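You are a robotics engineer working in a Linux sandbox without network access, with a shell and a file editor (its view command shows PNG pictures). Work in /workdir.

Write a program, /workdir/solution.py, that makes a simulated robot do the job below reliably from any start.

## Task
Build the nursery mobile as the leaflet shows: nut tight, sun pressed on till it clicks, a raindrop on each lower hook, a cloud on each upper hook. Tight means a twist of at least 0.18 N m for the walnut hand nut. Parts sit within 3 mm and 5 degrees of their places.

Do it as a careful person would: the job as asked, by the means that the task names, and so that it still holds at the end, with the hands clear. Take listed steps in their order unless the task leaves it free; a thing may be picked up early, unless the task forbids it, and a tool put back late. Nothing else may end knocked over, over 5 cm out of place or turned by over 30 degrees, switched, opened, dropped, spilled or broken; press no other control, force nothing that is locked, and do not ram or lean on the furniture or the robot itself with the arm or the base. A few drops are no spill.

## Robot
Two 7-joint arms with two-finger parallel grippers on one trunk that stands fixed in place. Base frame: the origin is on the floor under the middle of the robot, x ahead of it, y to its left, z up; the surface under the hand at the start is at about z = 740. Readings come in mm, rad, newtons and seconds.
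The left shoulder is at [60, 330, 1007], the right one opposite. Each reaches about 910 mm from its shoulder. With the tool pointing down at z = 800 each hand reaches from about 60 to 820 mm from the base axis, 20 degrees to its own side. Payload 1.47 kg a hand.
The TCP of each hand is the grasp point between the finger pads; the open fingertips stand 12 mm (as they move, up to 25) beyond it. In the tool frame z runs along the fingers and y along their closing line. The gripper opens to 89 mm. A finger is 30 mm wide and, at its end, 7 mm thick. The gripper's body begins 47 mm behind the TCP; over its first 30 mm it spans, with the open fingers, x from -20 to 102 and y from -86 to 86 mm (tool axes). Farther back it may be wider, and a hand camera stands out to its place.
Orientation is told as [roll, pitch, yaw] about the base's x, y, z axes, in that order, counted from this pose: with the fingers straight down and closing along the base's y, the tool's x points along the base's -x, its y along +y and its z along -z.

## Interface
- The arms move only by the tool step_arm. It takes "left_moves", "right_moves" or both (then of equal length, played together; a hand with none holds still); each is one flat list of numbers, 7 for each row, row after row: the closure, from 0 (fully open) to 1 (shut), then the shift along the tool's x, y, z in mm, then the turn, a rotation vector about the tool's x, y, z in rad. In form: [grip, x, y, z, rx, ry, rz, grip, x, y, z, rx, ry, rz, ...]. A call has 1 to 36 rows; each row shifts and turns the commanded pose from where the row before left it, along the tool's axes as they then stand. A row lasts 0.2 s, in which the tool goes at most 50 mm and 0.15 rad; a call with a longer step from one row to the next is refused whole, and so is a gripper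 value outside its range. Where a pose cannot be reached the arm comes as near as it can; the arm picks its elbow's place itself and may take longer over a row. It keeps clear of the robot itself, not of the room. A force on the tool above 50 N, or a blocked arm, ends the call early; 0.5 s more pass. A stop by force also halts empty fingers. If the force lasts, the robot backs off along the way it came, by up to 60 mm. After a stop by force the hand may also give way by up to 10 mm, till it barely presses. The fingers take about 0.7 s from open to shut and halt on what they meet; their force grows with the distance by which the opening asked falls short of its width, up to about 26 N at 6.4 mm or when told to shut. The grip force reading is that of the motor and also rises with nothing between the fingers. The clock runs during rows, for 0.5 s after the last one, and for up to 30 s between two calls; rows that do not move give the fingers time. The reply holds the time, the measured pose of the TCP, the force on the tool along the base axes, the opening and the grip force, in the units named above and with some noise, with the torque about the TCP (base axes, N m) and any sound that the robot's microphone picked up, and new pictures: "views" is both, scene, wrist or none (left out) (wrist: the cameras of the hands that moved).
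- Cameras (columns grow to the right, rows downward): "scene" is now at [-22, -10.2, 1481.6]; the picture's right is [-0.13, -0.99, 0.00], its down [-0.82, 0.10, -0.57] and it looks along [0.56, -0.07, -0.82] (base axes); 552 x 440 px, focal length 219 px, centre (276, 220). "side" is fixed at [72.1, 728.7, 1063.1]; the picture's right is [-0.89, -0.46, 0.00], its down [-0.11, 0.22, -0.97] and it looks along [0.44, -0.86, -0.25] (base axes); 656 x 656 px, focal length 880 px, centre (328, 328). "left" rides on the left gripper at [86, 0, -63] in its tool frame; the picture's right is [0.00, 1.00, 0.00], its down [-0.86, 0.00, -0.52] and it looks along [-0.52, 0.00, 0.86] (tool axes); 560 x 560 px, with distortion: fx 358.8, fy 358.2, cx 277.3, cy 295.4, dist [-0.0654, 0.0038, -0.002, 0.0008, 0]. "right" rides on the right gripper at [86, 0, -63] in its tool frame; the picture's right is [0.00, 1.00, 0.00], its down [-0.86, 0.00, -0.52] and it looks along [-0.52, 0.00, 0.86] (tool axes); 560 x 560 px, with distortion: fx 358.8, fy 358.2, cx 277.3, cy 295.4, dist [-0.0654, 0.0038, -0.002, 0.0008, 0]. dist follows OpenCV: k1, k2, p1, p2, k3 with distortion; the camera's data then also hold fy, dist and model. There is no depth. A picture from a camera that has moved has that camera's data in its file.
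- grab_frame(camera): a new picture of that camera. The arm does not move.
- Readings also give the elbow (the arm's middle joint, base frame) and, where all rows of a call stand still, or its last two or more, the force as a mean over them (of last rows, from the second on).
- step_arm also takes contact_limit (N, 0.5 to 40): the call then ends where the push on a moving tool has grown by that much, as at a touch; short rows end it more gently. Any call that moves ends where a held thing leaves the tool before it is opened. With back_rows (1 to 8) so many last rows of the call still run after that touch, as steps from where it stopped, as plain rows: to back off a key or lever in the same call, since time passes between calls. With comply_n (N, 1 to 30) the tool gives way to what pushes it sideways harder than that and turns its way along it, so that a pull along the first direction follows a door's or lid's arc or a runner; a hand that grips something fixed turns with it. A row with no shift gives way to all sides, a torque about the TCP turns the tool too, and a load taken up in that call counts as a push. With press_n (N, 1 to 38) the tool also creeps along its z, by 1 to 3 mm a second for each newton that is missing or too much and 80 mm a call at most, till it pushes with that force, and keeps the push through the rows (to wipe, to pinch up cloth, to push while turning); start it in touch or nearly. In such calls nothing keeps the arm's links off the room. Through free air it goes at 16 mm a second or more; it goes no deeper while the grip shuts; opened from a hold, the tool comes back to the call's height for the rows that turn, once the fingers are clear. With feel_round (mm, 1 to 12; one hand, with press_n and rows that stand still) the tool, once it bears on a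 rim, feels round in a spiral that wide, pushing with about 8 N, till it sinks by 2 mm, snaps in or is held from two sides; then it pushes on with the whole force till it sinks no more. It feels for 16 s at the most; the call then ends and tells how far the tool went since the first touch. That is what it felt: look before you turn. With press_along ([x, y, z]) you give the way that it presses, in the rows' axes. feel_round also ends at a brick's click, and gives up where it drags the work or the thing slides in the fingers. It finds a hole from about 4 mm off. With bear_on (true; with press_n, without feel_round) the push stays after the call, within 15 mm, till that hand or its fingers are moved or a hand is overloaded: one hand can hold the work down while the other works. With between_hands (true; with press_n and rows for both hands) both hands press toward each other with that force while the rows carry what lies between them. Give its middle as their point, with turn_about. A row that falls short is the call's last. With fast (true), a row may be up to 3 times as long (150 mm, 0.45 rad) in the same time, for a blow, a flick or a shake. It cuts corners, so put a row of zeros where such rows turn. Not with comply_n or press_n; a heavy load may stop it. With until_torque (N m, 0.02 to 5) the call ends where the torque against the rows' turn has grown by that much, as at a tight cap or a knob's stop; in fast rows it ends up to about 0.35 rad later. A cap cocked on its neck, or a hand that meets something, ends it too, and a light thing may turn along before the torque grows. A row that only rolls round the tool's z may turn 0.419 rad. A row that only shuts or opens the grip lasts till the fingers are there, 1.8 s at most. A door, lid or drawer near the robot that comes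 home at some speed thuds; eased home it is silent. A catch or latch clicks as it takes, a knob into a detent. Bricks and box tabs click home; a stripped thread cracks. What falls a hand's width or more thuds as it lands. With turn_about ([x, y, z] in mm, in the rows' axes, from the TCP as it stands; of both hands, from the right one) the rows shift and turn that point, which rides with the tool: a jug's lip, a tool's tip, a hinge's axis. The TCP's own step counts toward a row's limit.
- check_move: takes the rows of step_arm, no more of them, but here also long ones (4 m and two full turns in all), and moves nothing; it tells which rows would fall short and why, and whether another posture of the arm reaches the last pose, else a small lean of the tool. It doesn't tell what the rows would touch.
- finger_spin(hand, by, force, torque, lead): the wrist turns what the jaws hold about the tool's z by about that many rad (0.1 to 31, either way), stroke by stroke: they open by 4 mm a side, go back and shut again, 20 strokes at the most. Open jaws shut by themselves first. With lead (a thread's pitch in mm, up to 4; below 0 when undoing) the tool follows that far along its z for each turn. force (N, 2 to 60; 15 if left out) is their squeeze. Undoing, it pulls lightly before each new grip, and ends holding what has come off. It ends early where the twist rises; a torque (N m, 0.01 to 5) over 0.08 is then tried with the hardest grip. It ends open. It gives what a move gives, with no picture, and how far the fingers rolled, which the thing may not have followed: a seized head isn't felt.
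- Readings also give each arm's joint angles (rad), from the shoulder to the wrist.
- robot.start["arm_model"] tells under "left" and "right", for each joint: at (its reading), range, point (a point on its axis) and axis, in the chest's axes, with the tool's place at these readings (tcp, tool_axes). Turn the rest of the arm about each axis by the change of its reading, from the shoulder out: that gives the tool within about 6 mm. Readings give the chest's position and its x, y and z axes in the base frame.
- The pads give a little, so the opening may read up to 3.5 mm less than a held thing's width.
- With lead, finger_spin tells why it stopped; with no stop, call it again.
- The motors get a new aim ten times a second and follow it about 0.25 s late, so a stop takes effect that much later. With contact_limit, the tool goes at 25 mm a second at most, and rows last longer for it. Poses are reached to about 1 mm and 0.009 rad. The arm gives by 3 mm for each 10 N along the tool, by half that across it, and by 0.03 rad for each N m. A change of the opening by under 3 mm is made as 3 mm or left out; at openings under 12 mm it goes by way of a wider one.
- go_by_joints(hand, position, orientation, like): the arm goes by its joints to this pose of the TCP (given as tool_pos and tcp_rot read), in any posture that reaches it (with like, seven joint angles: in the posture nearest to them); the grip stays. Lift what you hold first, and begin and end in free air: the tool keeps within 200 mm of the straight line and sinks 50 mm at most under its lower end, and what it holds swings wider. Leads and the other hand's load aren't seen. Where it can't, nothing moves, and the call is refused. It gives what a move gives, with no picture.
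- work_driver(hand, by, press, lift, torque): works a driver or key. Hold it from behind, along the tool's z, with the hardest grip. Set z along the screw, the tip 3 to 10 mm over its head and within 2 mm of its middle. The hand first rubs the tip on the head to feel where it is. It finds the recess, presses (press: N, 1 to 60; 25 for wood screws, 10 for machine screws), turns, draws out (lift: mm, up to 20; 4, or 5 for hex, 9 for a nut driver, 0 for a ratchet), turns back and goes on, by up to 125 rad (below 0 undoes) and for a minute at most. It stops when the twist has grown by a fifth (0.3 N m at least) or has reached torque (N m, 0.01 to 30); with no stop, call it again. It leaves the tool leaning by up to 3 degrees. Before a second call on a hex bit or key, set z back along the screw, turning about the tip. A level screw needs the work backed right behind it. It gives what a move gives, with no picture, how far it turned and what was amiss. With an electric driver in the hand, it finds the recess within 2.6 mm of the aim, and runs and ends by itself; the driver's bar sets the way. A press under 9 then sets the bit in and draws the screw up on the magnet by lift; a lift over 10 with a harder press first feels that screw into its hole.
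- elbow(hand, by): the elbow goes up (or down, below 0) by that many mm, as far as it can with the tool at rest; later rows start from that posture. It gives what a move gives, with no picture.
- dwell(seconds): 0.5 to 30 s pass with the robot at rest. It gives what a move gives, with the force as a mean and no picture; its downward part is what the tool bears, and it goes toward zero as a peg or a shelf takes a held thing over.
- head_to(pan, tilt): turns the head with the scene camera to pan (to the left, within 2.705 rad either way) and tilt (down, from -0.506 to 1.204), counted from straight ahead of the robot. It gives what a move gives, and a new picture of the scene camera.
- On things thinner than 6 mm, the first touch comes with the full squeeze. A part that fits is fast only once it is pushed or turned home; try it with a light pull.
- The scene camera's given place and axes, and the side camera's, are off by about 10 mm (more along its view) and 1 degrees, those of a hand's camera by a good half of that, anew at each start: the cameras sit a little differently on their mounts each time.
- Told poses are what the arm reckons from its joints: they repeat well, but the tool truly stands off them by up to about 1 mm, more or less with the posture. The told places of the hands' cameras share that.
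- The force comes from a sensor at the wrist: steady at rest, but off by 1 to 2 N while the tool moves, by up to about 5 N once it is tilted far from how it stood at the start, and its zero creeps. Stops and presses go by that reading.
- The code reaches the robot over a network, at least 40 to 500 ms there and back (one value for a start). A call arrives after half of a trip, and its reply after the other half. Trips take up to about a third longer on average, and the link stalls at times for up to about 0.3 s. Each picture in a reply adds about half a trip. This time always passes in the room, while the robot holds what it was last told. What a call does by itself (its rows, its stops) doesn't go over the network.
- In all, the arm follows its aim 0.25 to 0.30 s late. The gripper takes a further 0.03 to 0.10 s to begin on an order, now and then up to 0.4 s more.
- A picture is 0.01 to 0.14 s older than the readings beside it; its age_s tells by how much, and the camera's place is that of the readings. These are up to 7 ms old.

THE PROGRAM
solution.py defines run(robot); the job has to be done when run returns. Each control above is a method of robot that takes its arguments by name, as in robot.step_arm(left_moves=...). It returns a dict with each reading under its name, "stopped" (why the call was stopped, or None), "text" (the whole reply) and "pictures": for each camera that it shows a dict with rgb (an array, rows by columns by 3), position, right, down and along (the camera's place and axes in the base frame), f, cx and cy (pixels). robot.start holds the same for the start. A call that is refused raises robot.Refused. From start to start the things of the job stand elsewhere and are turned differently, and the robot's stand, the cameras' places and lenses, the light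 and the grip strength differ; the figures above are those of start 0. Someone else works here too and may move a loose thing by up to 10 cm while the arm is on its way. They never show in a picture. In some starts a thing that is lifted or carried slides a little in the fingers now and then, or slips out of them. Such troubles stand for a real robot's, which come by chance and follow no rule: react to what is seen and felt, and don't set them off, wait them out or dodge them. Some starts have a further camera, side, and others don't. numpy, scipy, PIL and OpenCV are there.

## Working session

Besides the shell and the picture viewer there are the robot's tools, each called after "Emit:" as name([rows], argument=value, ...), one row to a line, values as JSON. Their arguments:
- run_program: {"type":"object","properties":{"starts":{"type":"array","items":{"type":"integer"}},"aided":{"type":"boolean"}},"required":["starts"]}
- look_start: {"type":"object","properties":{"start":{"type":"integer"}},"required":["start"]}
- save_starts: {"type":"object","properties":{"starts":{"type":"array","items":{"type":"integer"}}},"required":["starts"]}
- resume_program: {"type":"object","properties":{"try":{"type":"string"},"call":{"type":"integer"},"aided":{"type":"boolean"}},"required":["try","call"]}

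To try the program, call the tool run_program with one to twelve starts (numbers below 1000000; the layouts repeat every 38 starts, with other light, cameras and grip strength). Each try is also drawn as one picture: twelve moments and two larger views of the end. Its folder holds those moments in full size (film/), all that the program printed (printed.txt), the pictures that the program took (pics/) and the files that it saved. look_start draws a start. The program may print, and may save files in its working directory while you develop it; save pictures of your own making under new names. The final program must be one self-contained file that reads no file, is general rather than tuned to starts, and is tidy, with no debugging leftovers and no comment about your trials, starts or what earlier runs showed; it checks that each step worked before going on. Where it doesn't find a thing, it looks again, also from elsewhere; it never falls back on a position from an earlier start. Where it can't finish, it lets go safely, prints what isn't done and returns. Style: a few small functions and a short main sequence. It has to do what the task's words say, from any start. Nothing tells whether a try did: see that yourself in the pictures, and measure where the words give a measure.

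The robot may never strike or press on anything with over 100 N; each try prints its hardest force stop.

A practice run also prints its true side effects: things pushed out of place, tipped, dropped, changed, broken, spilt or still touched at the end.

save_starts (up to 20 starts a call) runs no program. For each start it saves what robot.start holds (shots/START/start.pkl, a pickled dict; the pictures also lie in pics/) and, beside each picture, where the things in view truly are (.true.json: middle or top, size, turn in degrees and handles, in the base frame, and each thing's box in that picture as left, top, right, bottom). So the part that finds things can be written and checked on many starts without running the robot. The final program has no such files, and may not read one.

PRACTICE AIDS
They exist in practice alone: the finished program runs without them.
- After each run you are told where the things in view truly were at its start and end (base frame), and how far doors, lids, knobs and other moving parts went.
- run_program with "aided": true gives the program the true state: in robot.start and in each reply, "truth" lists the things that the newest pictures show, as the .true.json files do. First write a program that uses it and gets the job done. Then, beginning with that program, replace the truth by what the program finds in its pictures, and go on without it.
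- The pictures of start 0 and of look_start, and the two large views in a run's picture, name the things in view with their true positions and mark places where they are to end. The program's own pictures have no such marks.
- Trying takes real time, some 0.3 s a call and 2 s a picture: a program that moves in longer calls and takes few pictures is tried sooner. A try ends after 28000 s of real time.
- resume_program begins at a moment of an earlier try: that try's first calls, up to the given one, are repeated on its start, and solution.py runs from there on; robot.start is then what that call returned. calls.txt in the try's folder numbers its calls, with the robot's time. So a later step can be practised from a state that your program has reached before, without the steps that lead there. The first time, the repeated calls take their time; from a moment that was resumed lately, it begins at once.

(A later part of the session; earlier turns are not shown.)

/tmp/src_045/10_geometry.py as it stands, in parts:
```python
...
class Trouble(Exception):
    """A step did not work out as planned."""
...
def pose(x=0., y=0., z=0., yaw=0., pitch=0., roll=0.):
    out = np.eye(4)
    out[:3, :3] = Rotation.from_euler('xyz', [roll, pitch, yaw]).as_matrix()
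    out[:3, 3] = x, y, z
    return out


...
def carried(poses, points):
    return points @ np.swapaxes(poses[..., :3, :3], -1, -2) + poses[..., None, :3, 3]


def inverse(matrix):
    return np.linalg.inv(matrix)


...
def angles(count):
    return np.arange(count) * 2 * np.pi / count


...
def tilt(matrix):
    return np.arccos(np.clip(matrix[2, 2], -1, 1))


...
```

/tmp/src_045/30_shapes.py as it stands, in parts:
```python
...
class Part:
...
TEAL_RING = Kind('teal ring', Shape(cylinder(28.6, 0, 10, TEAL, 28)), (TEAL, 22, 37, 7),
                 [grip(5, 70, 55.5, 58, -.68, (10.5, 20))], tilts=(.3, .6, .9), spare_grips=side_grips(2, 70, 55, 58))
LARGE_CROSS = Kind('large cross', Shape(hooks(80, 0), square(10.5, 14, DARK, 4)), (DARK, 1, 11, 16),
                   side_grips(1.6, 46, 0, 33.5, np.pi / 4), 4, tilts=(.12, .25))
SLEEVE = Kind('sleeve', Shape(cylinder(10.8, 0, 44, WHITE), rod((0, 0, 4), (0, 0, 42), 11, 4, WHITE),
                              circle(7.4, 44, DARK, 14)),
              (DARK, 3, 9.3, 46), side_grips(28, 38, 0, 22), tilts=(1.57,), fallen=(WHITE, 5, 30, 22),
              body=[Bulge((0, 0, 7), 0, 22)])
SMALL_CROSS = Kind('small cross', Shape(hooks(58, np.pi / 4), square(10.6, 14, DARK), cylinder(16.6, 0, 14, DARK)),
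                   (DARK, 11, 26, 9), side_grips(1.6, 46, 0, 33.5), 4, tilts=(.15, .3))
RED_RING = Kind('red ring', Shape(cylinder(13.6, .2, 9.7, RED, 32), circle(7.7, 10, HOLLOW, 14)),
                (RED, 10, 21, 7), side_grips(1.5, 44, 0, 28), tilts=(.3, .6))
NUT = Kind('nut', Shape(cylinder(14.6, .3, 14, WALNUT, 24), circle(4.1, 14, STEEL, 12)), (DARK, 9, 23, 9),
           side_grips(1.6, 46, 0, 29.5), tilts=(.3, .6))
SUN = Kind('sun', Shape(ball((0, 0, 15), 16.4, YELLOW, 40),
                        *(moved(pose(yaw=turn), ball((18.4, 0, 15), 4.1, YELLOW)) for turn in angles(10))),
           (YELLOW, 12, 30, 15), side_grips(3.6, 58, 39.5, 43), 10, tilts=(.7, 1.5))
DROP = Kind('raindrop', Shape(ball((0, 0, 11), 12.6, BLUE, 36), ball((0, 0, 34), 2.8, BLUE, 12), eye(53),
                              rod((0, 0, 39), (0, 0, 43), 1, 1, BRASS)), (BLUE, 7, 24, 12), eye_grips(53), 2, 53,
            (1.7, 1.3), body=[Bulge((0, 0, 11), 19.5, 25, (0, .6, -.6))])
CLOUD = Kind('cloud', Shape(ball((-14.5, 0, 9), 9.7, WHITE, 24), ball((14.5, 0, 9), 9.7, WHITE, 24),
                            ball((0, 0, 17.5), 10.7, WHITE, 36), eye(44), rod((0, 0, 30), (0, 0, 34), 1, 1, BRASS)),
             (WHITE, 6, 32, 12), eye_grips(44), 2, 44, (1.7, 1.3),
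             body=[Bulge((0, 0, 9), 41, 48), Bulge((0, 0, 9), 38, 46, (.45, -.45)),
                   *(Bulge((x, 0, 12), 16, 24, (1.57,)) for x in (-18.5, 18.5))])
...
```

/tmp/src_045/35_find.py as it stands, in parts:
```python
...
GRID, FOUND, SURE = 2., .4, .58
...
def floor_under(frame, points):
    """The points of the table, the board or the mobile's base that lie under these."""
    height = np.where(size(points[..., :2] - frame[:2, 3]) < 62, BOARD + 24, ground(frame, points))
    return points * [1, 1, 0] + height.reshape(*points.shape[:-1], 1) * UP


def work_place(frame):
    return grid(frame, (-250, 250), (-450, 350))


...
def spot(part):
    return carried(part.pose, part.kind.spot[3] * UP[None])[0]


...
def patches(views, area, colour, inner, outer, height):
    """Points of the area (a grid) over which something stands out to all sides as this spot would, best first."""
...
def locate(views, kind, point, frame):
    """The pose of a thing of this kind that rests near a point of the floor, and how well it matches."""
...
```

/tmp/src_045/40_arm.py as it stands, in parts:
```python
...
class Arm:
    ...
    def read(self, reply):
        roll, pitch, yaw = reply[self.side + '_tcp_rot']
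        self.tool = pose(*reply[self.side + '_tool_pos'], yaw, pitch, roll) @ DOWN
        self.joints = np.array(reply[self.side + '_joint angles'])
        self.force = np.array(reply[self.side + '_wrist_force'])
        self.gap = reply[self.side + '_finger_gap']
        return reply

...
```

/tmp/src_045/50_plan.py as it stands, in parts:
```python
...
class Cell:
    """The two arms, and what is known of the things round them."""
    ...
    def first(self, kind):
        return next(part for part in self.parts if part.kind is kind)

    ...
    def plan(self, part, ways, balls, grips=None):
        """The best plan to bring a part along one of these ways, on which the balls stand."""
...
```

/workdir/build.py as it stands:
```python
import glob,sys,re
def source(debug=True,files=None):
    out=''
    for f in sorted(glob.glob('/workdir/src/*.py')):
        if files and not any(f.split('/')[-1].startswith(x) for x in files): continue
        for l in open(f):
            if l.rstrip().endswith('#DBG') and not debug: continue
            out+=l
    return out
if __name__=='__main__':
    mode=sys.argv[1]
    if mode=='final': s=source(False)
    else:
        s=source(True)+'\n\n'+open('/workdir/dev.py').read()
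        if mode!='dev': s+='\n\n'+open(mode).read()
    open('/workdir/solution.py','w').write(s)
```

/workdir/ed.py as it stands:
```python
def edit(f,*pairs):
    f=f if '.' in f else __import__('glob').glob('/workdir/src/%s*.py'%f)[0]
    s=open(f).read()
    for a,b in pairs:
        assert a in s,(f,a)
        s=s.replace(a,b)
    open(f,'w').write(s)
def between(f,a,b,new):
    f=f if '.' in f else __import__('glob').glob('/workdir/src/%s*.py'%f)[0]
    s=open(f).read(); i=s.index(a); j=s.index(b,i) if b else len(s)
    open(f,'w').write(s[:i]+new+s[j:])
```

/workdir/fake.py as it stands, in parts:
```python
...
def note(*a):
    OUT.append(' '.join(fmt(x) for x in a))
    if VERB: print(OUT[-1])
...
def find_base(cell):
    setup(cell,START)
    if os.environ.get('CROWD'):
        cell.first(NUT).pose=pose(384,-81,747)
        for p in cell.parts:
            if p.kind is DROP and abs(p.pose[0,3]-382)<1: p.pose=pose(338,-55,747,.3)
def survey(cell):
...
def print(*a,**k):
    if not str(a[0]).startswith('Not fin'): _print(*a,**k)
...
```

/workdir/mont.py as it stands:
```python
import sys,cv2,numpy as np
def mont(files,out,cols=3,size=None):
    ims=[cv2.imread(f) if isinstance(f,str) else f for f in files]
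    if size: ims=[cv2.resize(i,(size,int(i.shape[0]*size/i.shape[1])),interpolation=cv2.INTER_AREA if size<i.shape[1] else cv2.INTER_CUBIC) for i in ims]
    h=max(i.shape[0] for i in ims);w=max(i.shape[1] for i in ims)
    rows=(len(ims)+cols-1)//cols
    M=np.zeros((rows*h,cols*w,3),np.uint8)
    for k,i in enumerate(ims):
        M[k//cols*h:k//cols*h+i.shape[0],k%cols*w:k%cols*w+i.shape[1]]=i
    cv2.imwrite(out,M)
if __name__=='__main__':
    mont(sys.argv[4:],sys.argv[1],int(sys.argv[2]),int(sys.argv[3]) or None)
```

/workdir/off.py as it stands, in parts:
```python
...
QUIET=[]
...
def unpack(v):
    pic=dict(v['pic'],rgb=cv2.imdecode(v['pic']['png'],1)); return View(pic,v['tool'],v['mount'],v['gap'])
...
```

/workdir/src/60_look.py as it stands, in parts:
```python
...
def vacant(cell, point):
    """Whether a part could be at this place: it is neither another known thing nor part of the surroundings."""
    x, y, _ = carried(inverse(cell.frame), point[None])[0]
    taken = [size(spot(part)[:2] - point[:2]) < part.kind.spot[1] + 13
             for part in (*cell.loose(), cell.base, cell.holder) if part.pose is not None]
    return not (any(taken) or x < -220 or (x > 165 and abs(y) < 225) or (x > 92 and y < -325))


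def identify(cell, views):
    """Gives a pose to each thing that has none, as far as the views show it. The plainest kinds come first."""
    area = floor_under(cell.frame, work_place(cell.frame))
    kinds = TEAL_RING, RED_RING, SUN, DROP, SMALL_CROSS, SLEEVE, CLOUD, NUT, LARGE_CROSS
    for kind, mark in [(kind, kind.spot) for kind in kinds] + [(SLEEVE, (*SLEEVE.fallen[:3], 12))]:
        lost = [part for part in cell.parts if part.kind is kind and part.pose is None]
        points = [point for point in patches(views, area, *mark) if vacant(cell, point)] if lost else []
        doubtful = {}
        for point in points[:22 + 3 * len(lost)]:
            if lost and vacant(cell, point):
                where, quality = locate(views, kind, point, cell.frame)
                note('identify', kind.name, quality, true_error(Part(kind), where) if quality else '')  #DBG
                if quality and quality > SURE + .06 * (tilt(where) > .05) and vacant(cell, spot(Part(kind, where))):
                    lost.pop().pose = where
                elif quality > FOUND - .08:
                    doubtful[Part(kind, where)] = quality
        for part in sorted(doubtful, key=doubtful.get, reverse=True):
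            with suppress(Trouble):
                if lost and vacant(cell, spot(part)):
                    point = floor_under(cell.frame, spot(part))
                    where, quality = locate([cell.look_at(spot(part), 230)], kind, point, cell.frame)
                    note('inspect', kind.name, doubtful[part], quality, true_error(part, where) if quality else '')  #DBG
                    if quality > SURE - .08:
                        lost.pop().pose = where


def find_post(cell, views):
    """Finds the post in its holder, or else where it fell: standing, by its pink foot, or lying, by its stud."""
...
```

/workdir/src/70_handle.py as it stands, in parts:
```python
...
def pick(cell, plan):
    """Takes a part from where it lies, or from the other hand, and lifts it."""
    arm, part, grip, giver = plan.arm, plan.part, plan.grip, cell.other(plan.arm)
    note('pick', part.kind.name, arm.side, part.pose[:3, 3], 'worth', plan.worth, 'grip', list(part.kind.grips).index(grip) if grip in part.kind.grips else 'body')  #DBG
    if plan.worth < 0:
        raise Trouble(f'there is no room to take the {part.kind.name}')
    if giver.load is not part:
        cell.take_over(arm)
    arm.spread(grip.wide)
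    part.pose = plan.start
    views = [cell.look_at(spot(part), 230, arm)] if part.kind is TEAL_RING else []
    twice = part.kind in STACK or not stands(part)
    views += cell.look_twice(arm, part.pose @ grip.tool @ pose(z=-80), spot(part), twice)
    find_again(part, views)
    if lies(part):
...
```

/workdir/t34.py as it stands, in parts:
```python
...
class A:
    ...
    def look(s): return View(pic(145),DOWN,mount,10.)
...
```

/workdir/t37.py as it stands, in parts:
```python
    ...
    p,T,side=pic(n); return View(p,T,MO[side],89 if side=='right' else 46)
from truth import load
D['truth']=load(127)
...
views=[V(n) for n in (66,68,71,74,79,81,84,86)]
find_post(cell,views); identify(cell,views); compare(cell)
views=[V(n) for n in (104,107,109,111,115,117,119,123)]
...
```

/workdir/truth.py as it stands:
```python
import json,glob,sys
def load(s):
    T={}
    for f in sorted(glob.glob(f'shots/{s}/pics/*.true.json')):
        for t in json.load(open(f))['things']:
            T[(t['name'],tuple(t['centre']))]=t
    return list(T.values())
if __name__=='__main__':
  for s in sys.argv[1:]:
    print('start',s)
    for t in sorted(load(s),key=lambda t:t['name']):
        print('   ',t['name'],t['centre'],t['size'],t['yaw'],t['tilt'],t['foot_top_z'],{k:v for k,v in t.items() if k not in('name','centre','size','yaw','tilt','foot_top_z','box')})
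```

```bash
cd /workdir; cat > t38.py <<'E'
exec(open('off.py').read())
QUIET+=['identify','inspect','holder','post']
def no(*a): raise Trouble('x')
Cell.look_at=no
for f in sys.argv[1:]:
    r=pickle.load(open(f,'rb')); views=[unpack(v) for v in r['views']]
    cell=Cell(Rb); cell.frame=cell.base.pose=r['frame']
    find_post(cell,views); identify(cell,views)
    out=[]
    area = floor_under(cell.frame, work_place(cell.frame))
    kinds = TEAL_RING, RED_RING, SUN, DROP, SMALL_CROSS, SLEEVE, CLOUD, NUT, LARGE_CROSS
    for kind, mark in [(kind, kind.spot) for kind in kinds] + [(SLEEVE, (*SLEEVE.fallen[:3], 12))]:
        for n,point in enumerate([point for point in patches(views, area, *mark) if vacant(cell, point)][:25]):
            where,q=locate(views,kind,point,cell.frame)
            if q>.48 and vacant(cell,spot(Part(kind,where))): out.append('%s#%d q%.2f %s tilt %.0f'%(kind.name,n,q,carried(inverse(cell.frame),spot(Part(kind,where))[None])[0].round(),np.degrees(tilt(where))))
    print(f,[p.kind.name for p in cell.parts if p.pose is None],out,flush=True)
E
export OMP_NUM_THREADS=1; L=($(ls runs/039*/rec_068_survey.pkl)); (timeout 420 python t38.py ${L[@]:0:6} > /tmp/g1.txt 2>&1 &) ; timeout 420 python t38.py ${L[@]:6} > /tmp/g2.txt 2>&1; sleep 5; cat /tmp/g1.txt /tmp/g2.txt
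```

```text
runs/039_start77/rec_068_survey.pkl [] []
runs/039_start78/rec_068_survey.pkl [] ['nut#17 q0.52 [114. 298.  14.] tilt 50']
runs/039_start80/rec_068_survey.pkl [] []
runs/039_start82/rec_068_survey.pkl [] []
runs/039_start84/rec_068_survey.pkl ['cloud'] ['cloud#5 q0.56 [ -32. -334.    4.] tilt 0', 'nut#2 q0.58 [162. 302.   3.] tilt 76']
runs/039_start86/rec_068_survey.pkl [] ['cloud#3 q0.50 [ 224. -317.    3.] tilt 98', 'nut#16 q0.52 [ 96. 300.  17.] tilt 41', 'sleeve#2 q0.66 [ 241. -291.    2.] tilt 91']
runs/039_start88/rec_068_survey.pkl [] []
runs/039_start89/rec_068_survey.pkl [] ['sleeve#1 q0.56 [ 237. -292.    3.] tilt 91']
runs/039_start90/rec_068_survey.pkl [] []
runs/039_start92/rec_068_survey.pkl ['raindrop', 'cloud'] ['raindrop#0 q0.54 [  63. -329.    4.] tilt 81', 'cloud#5 q0.57 [-98. -60.  12.] tilt 0', 'sleeve#0 q0.53 [  55. -301.   10.] tilt 74']
```

```bash
cd /workdir; python - <<'E'
from ed import *
edit('60',('''    return not (any(taken) or x < -220 or (x > 165 and abs(y) < 225) or (x > 92 and y < -325))
''','''    leaflet, spools, cloth = x > 165 and abs(y) < 225, x > 92 and y < -325, x > 10 and y > 288
    return abs(x) < 218 and not (any(taken) or leaflet or spools or cloth)
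'''),('''    """Gives a pose to each thing that has none, as far as the views show it. The plainest kinds come first."""
''','''    """Gives a pose to each thing that has none, as far as the views show it. The plainest kinds come first.

    A weak match, or a tilted one of a thing that does not topple, is taken last and only after a closer look.
    """
'''),('''                if quality and quality > SURE + .06 * (tilt(where) > .05) and vacant(cell, spot(Part(kind, where))):
''','''                needed = SURE + (0 if not quality or tilt(where) < .05 else .06 if kind.body else np.inf)
                if quality > needed and vacant(cell, spot(Part(kind, where))):
'''))
E
export OMP_NUM_THREADS=1; sed -i 's/^from truth import load/from truth import load\ndef no(*a): raise Trouble("x")\nCell.look_at=no/' t37.py; python t37.py 2>&1 | cut -c1-160 | grep -i nut; grep -c "tilt" /dev/null; python - <<'E'
from truth import load
for s in range(38):
    print(s,[(t['name'],t['tilt']) for t in load(s) if t['tilt']>2 and 'cloud' not in t['name'] and 'drop' not in t['name']],end='; ')
E
```

```text
identify nut 0.85 TRUE e[-2.  2.7 0.9] yaw 0 tilt 0/0
   nut ('[445. -15.3 747.9]', 'TRUE e[-2.  2.7 0.9] yaw 0 tilt 0/0')
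nut [444.99 -15.29 747.89] 0.03628171898778383
identify nut 0.71 TRUE e[-66. -67.7  0.1] yaw 0 tilt 0/0
   nut ('[381. -85.7 747.1]', 'TRUE e[-66. -67.7  0.1] yaw 0 tilt 0/0')
0
0 []; 1 []; 2 []; 3 []; 4 [('walnut hand nut', 21)]; 5 []; 6 []; 7 []; 8 []; 9 []; 10 []; 11 []; 12 []; 13 []; 14 []; 15 []; 16 []; 17 []; 18 []; 19 []; 20 []; 21 []; 22 []; 23 []; 24 []; 25 []; 26 []; 27 []; 28 []; 29 []; 30 []; 31 []; 32 []; 33 []; 34 []; 35 []; 36 []; 37 []; 
```

```bash
cd /workdir; python - <<'E'
from ed import *
edit('70',('''    if plan.worth < 0:
        raise Trouble(f'there is no room to take''','''    if plan.worth < 0:
        part.pose = None
        raise Trouble(f'there is no room to take'''))
s=open('/workdir/fake.py').read()
s=s.replace("""            if p.kind is DROP and abs(p.pose[0,3]-382)<1: p.pose=pose(338,-55,747,.3)""","""            pass
        for p,a in zip([p for p in cell.parts if p.kind is DROP],angles(4)): p.pose=pose(370,-100,747,a)@pose(float(os.environ['CROWD']))
        cell.first(NUT).pose=pose(370,-100,747)""")
open('/workdir/fake.py','w').write(s)
E
export OMP_NUM_THREADS=1; for c in 36 42; do (CROWD=$c V=1 timeout 500 python fake.py 127 | grep -E "===|aside|pick|TROUBLE|calls" | grep -A14 "stack nut" | cut -c1-200 > /tmp/c$c.txt &) ; done; sleep 45; cat /tmp/c36.txt /tmp/c42.txt
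```

```text
=== stack nut
aside nut [ 370. -100. 747.] 14.95 [307.2 -24.4 747. ]
pick nut right [ 370. -100. 747.] worth 0.34 grip 0
pick nut left [307.2 -24.4 747. ] worth 14.95 grip 0
=== tighten
=== stack sun
pick sun right [587. -21. 747.] worth 9.44 grip 0
=== press_sun
=== hang raindrop 0
pick raindrop left [ 370. -136. 747.] worth 14.71 grip 2
=== hang raindrop 1
pick raindrop right [ 406. -100. 747.] worth 14.68 grip 2
=== hang raindrop 3
pick raindrop right [370. -64. 747.] worth 14.89 grip 2
=== hang raindrop 2
=== stack nut
aside nut [ 370. -100. 747.] 14.95 [307.2 -24.4 747. ]
pick nut right [ 370. -100. 747.] worth 4.39 grip 0
pick nut left [307.2 -24.4 747. ] worth 14.95 grip 0
=== tighten
=== stack sun
pick sun right [587. -21. 747.] worth 9.44 grip 0
=== press_sun
=== hang raindrop 0
pick raindrop left [370. -58. 747.] worth 14.96 grip 2
=== hang raindrop 1
pick raindrop right [ 412. -100. 747.] worth 14.68 grip 2
=== hang raindrop 3
pick raindrop right [ 328. -100. 747.] worth 14.89 grip 2
=== hang raindrop 2
```

```bash
cd /workdir; export OMP_NUM_THREADS=1; for c in 29 32; do (CROWD=$c V=1 timeout 500 python fake.py 127 | grep -E "===|aside|pick|TROUBLE|calls" | grep -A14 "stack nut" | cut -c1-200 > /tmp/c$c.txt &) ; done; sleep 50; cat /tmp/c29.txt /tmp/c32.txt
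```

```text
(no output)
```

```bash
sleep 30; cat /tmp/c29.txt /tmp/c32.txt; pgrep -f fake.py
```

```text
=== stack nut
aside nut [ 370. -100. 747.] 0 None
aside raindrop [ 399. -100. 747.] 0 None
aside raindrop [370. -71. 747.] 0 None
aside raindrop [ 399. -100. 747.] 11.73 [545.7 -90.1 747. ]
pick raindrop right [ 399. -100. 747.] worth 14.65 grip 0
aside raindrop [370. -71. 747.] 12.63 [279.3 66.3 747. ]
pick raindrop left [370. -71. 747.] worth 14.75 grip 0
aside raindrop [ 341. -100. 747.] 18.08 [281.5 156.3 747. ]
pick raindrop left [ 341. -100. 747.] worth 14.54 grip 0
pick nut left [ 370. -100. 747.] worth 15.10 grip 1
=== tighten
=== stack sun
pick sun left [587. -21. 747.] worth 8.20 grip 0
=== press_sun
=== stack nut
aside nut [ 370. -100. 747.] 0 None
aside raindrop [ 402. -100. 747.] 0 None
aside raindrop [370. -68. 747.] 0 None
aside raindrop [ 402. -100. 747.] 11.73 [545.7 -90.1 747. ]
pick raindrop right [ 402. -100. 747.] worth 14.65 grip 0
aside raindrop [370. -68. 747.] 12.63 [279.3 66.3 747. ]
pick raindrop left [370. -68. 747.] worth 14.75 grip 0
aside raindrop [ 338. -100. 747.] 18.08 [281.5 156.3 747. ]
pick raindrop left [ 338. -100. 747.] worth 14.54 grip 0
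pick nut left [ 370. -100. 747.] worth 15.10 grip 1
=== tighten
=== stack sun
pick sun left [587. -21. 747.] worth 8.20 grip 0
=== press_sun
```

```bash
cd /workdir; export OMP_NUM_THREADS=1; (timeout 200 python fake.py 15 19 > /tmp/f1.txt 2>&1 &); timeout 200 python fake.py 25 29; cat /tmp/f1.txt; python build.py final; python -m pyflakes solution.py 2>&1 | head; awk 'length>120' solution.py | wc -l; grep -c "DBG\|note(" solution.py; cp solution.py final_049.py
```

```text
25 calls 359 picks 20 low [2.82, 14.45, 14.61, 14.63] 21s []
26 calls 360 picks 20 low [11.51, 13.22, 14.52, 14.53] 20s []
27 calls 327 picks 18 low [10.03, 10.28, 14.15, 14.15] 17s []
28 calls 334 picks 18 low [9.16, 13.18, 14.17, 14.3] 19s []
15 calls 354 picks 20 low [9.68, 14.4, 14.45, 14.65] 21s []
16 calls 345 picks 19 low [9.44, 10.69, 12.68, 14.4] 21s []
17 calls 325 picks 18 low [9.26, 13.41, 14.49, 14.63] 16s []
python3.13: No module named pyflakes
0
0
```

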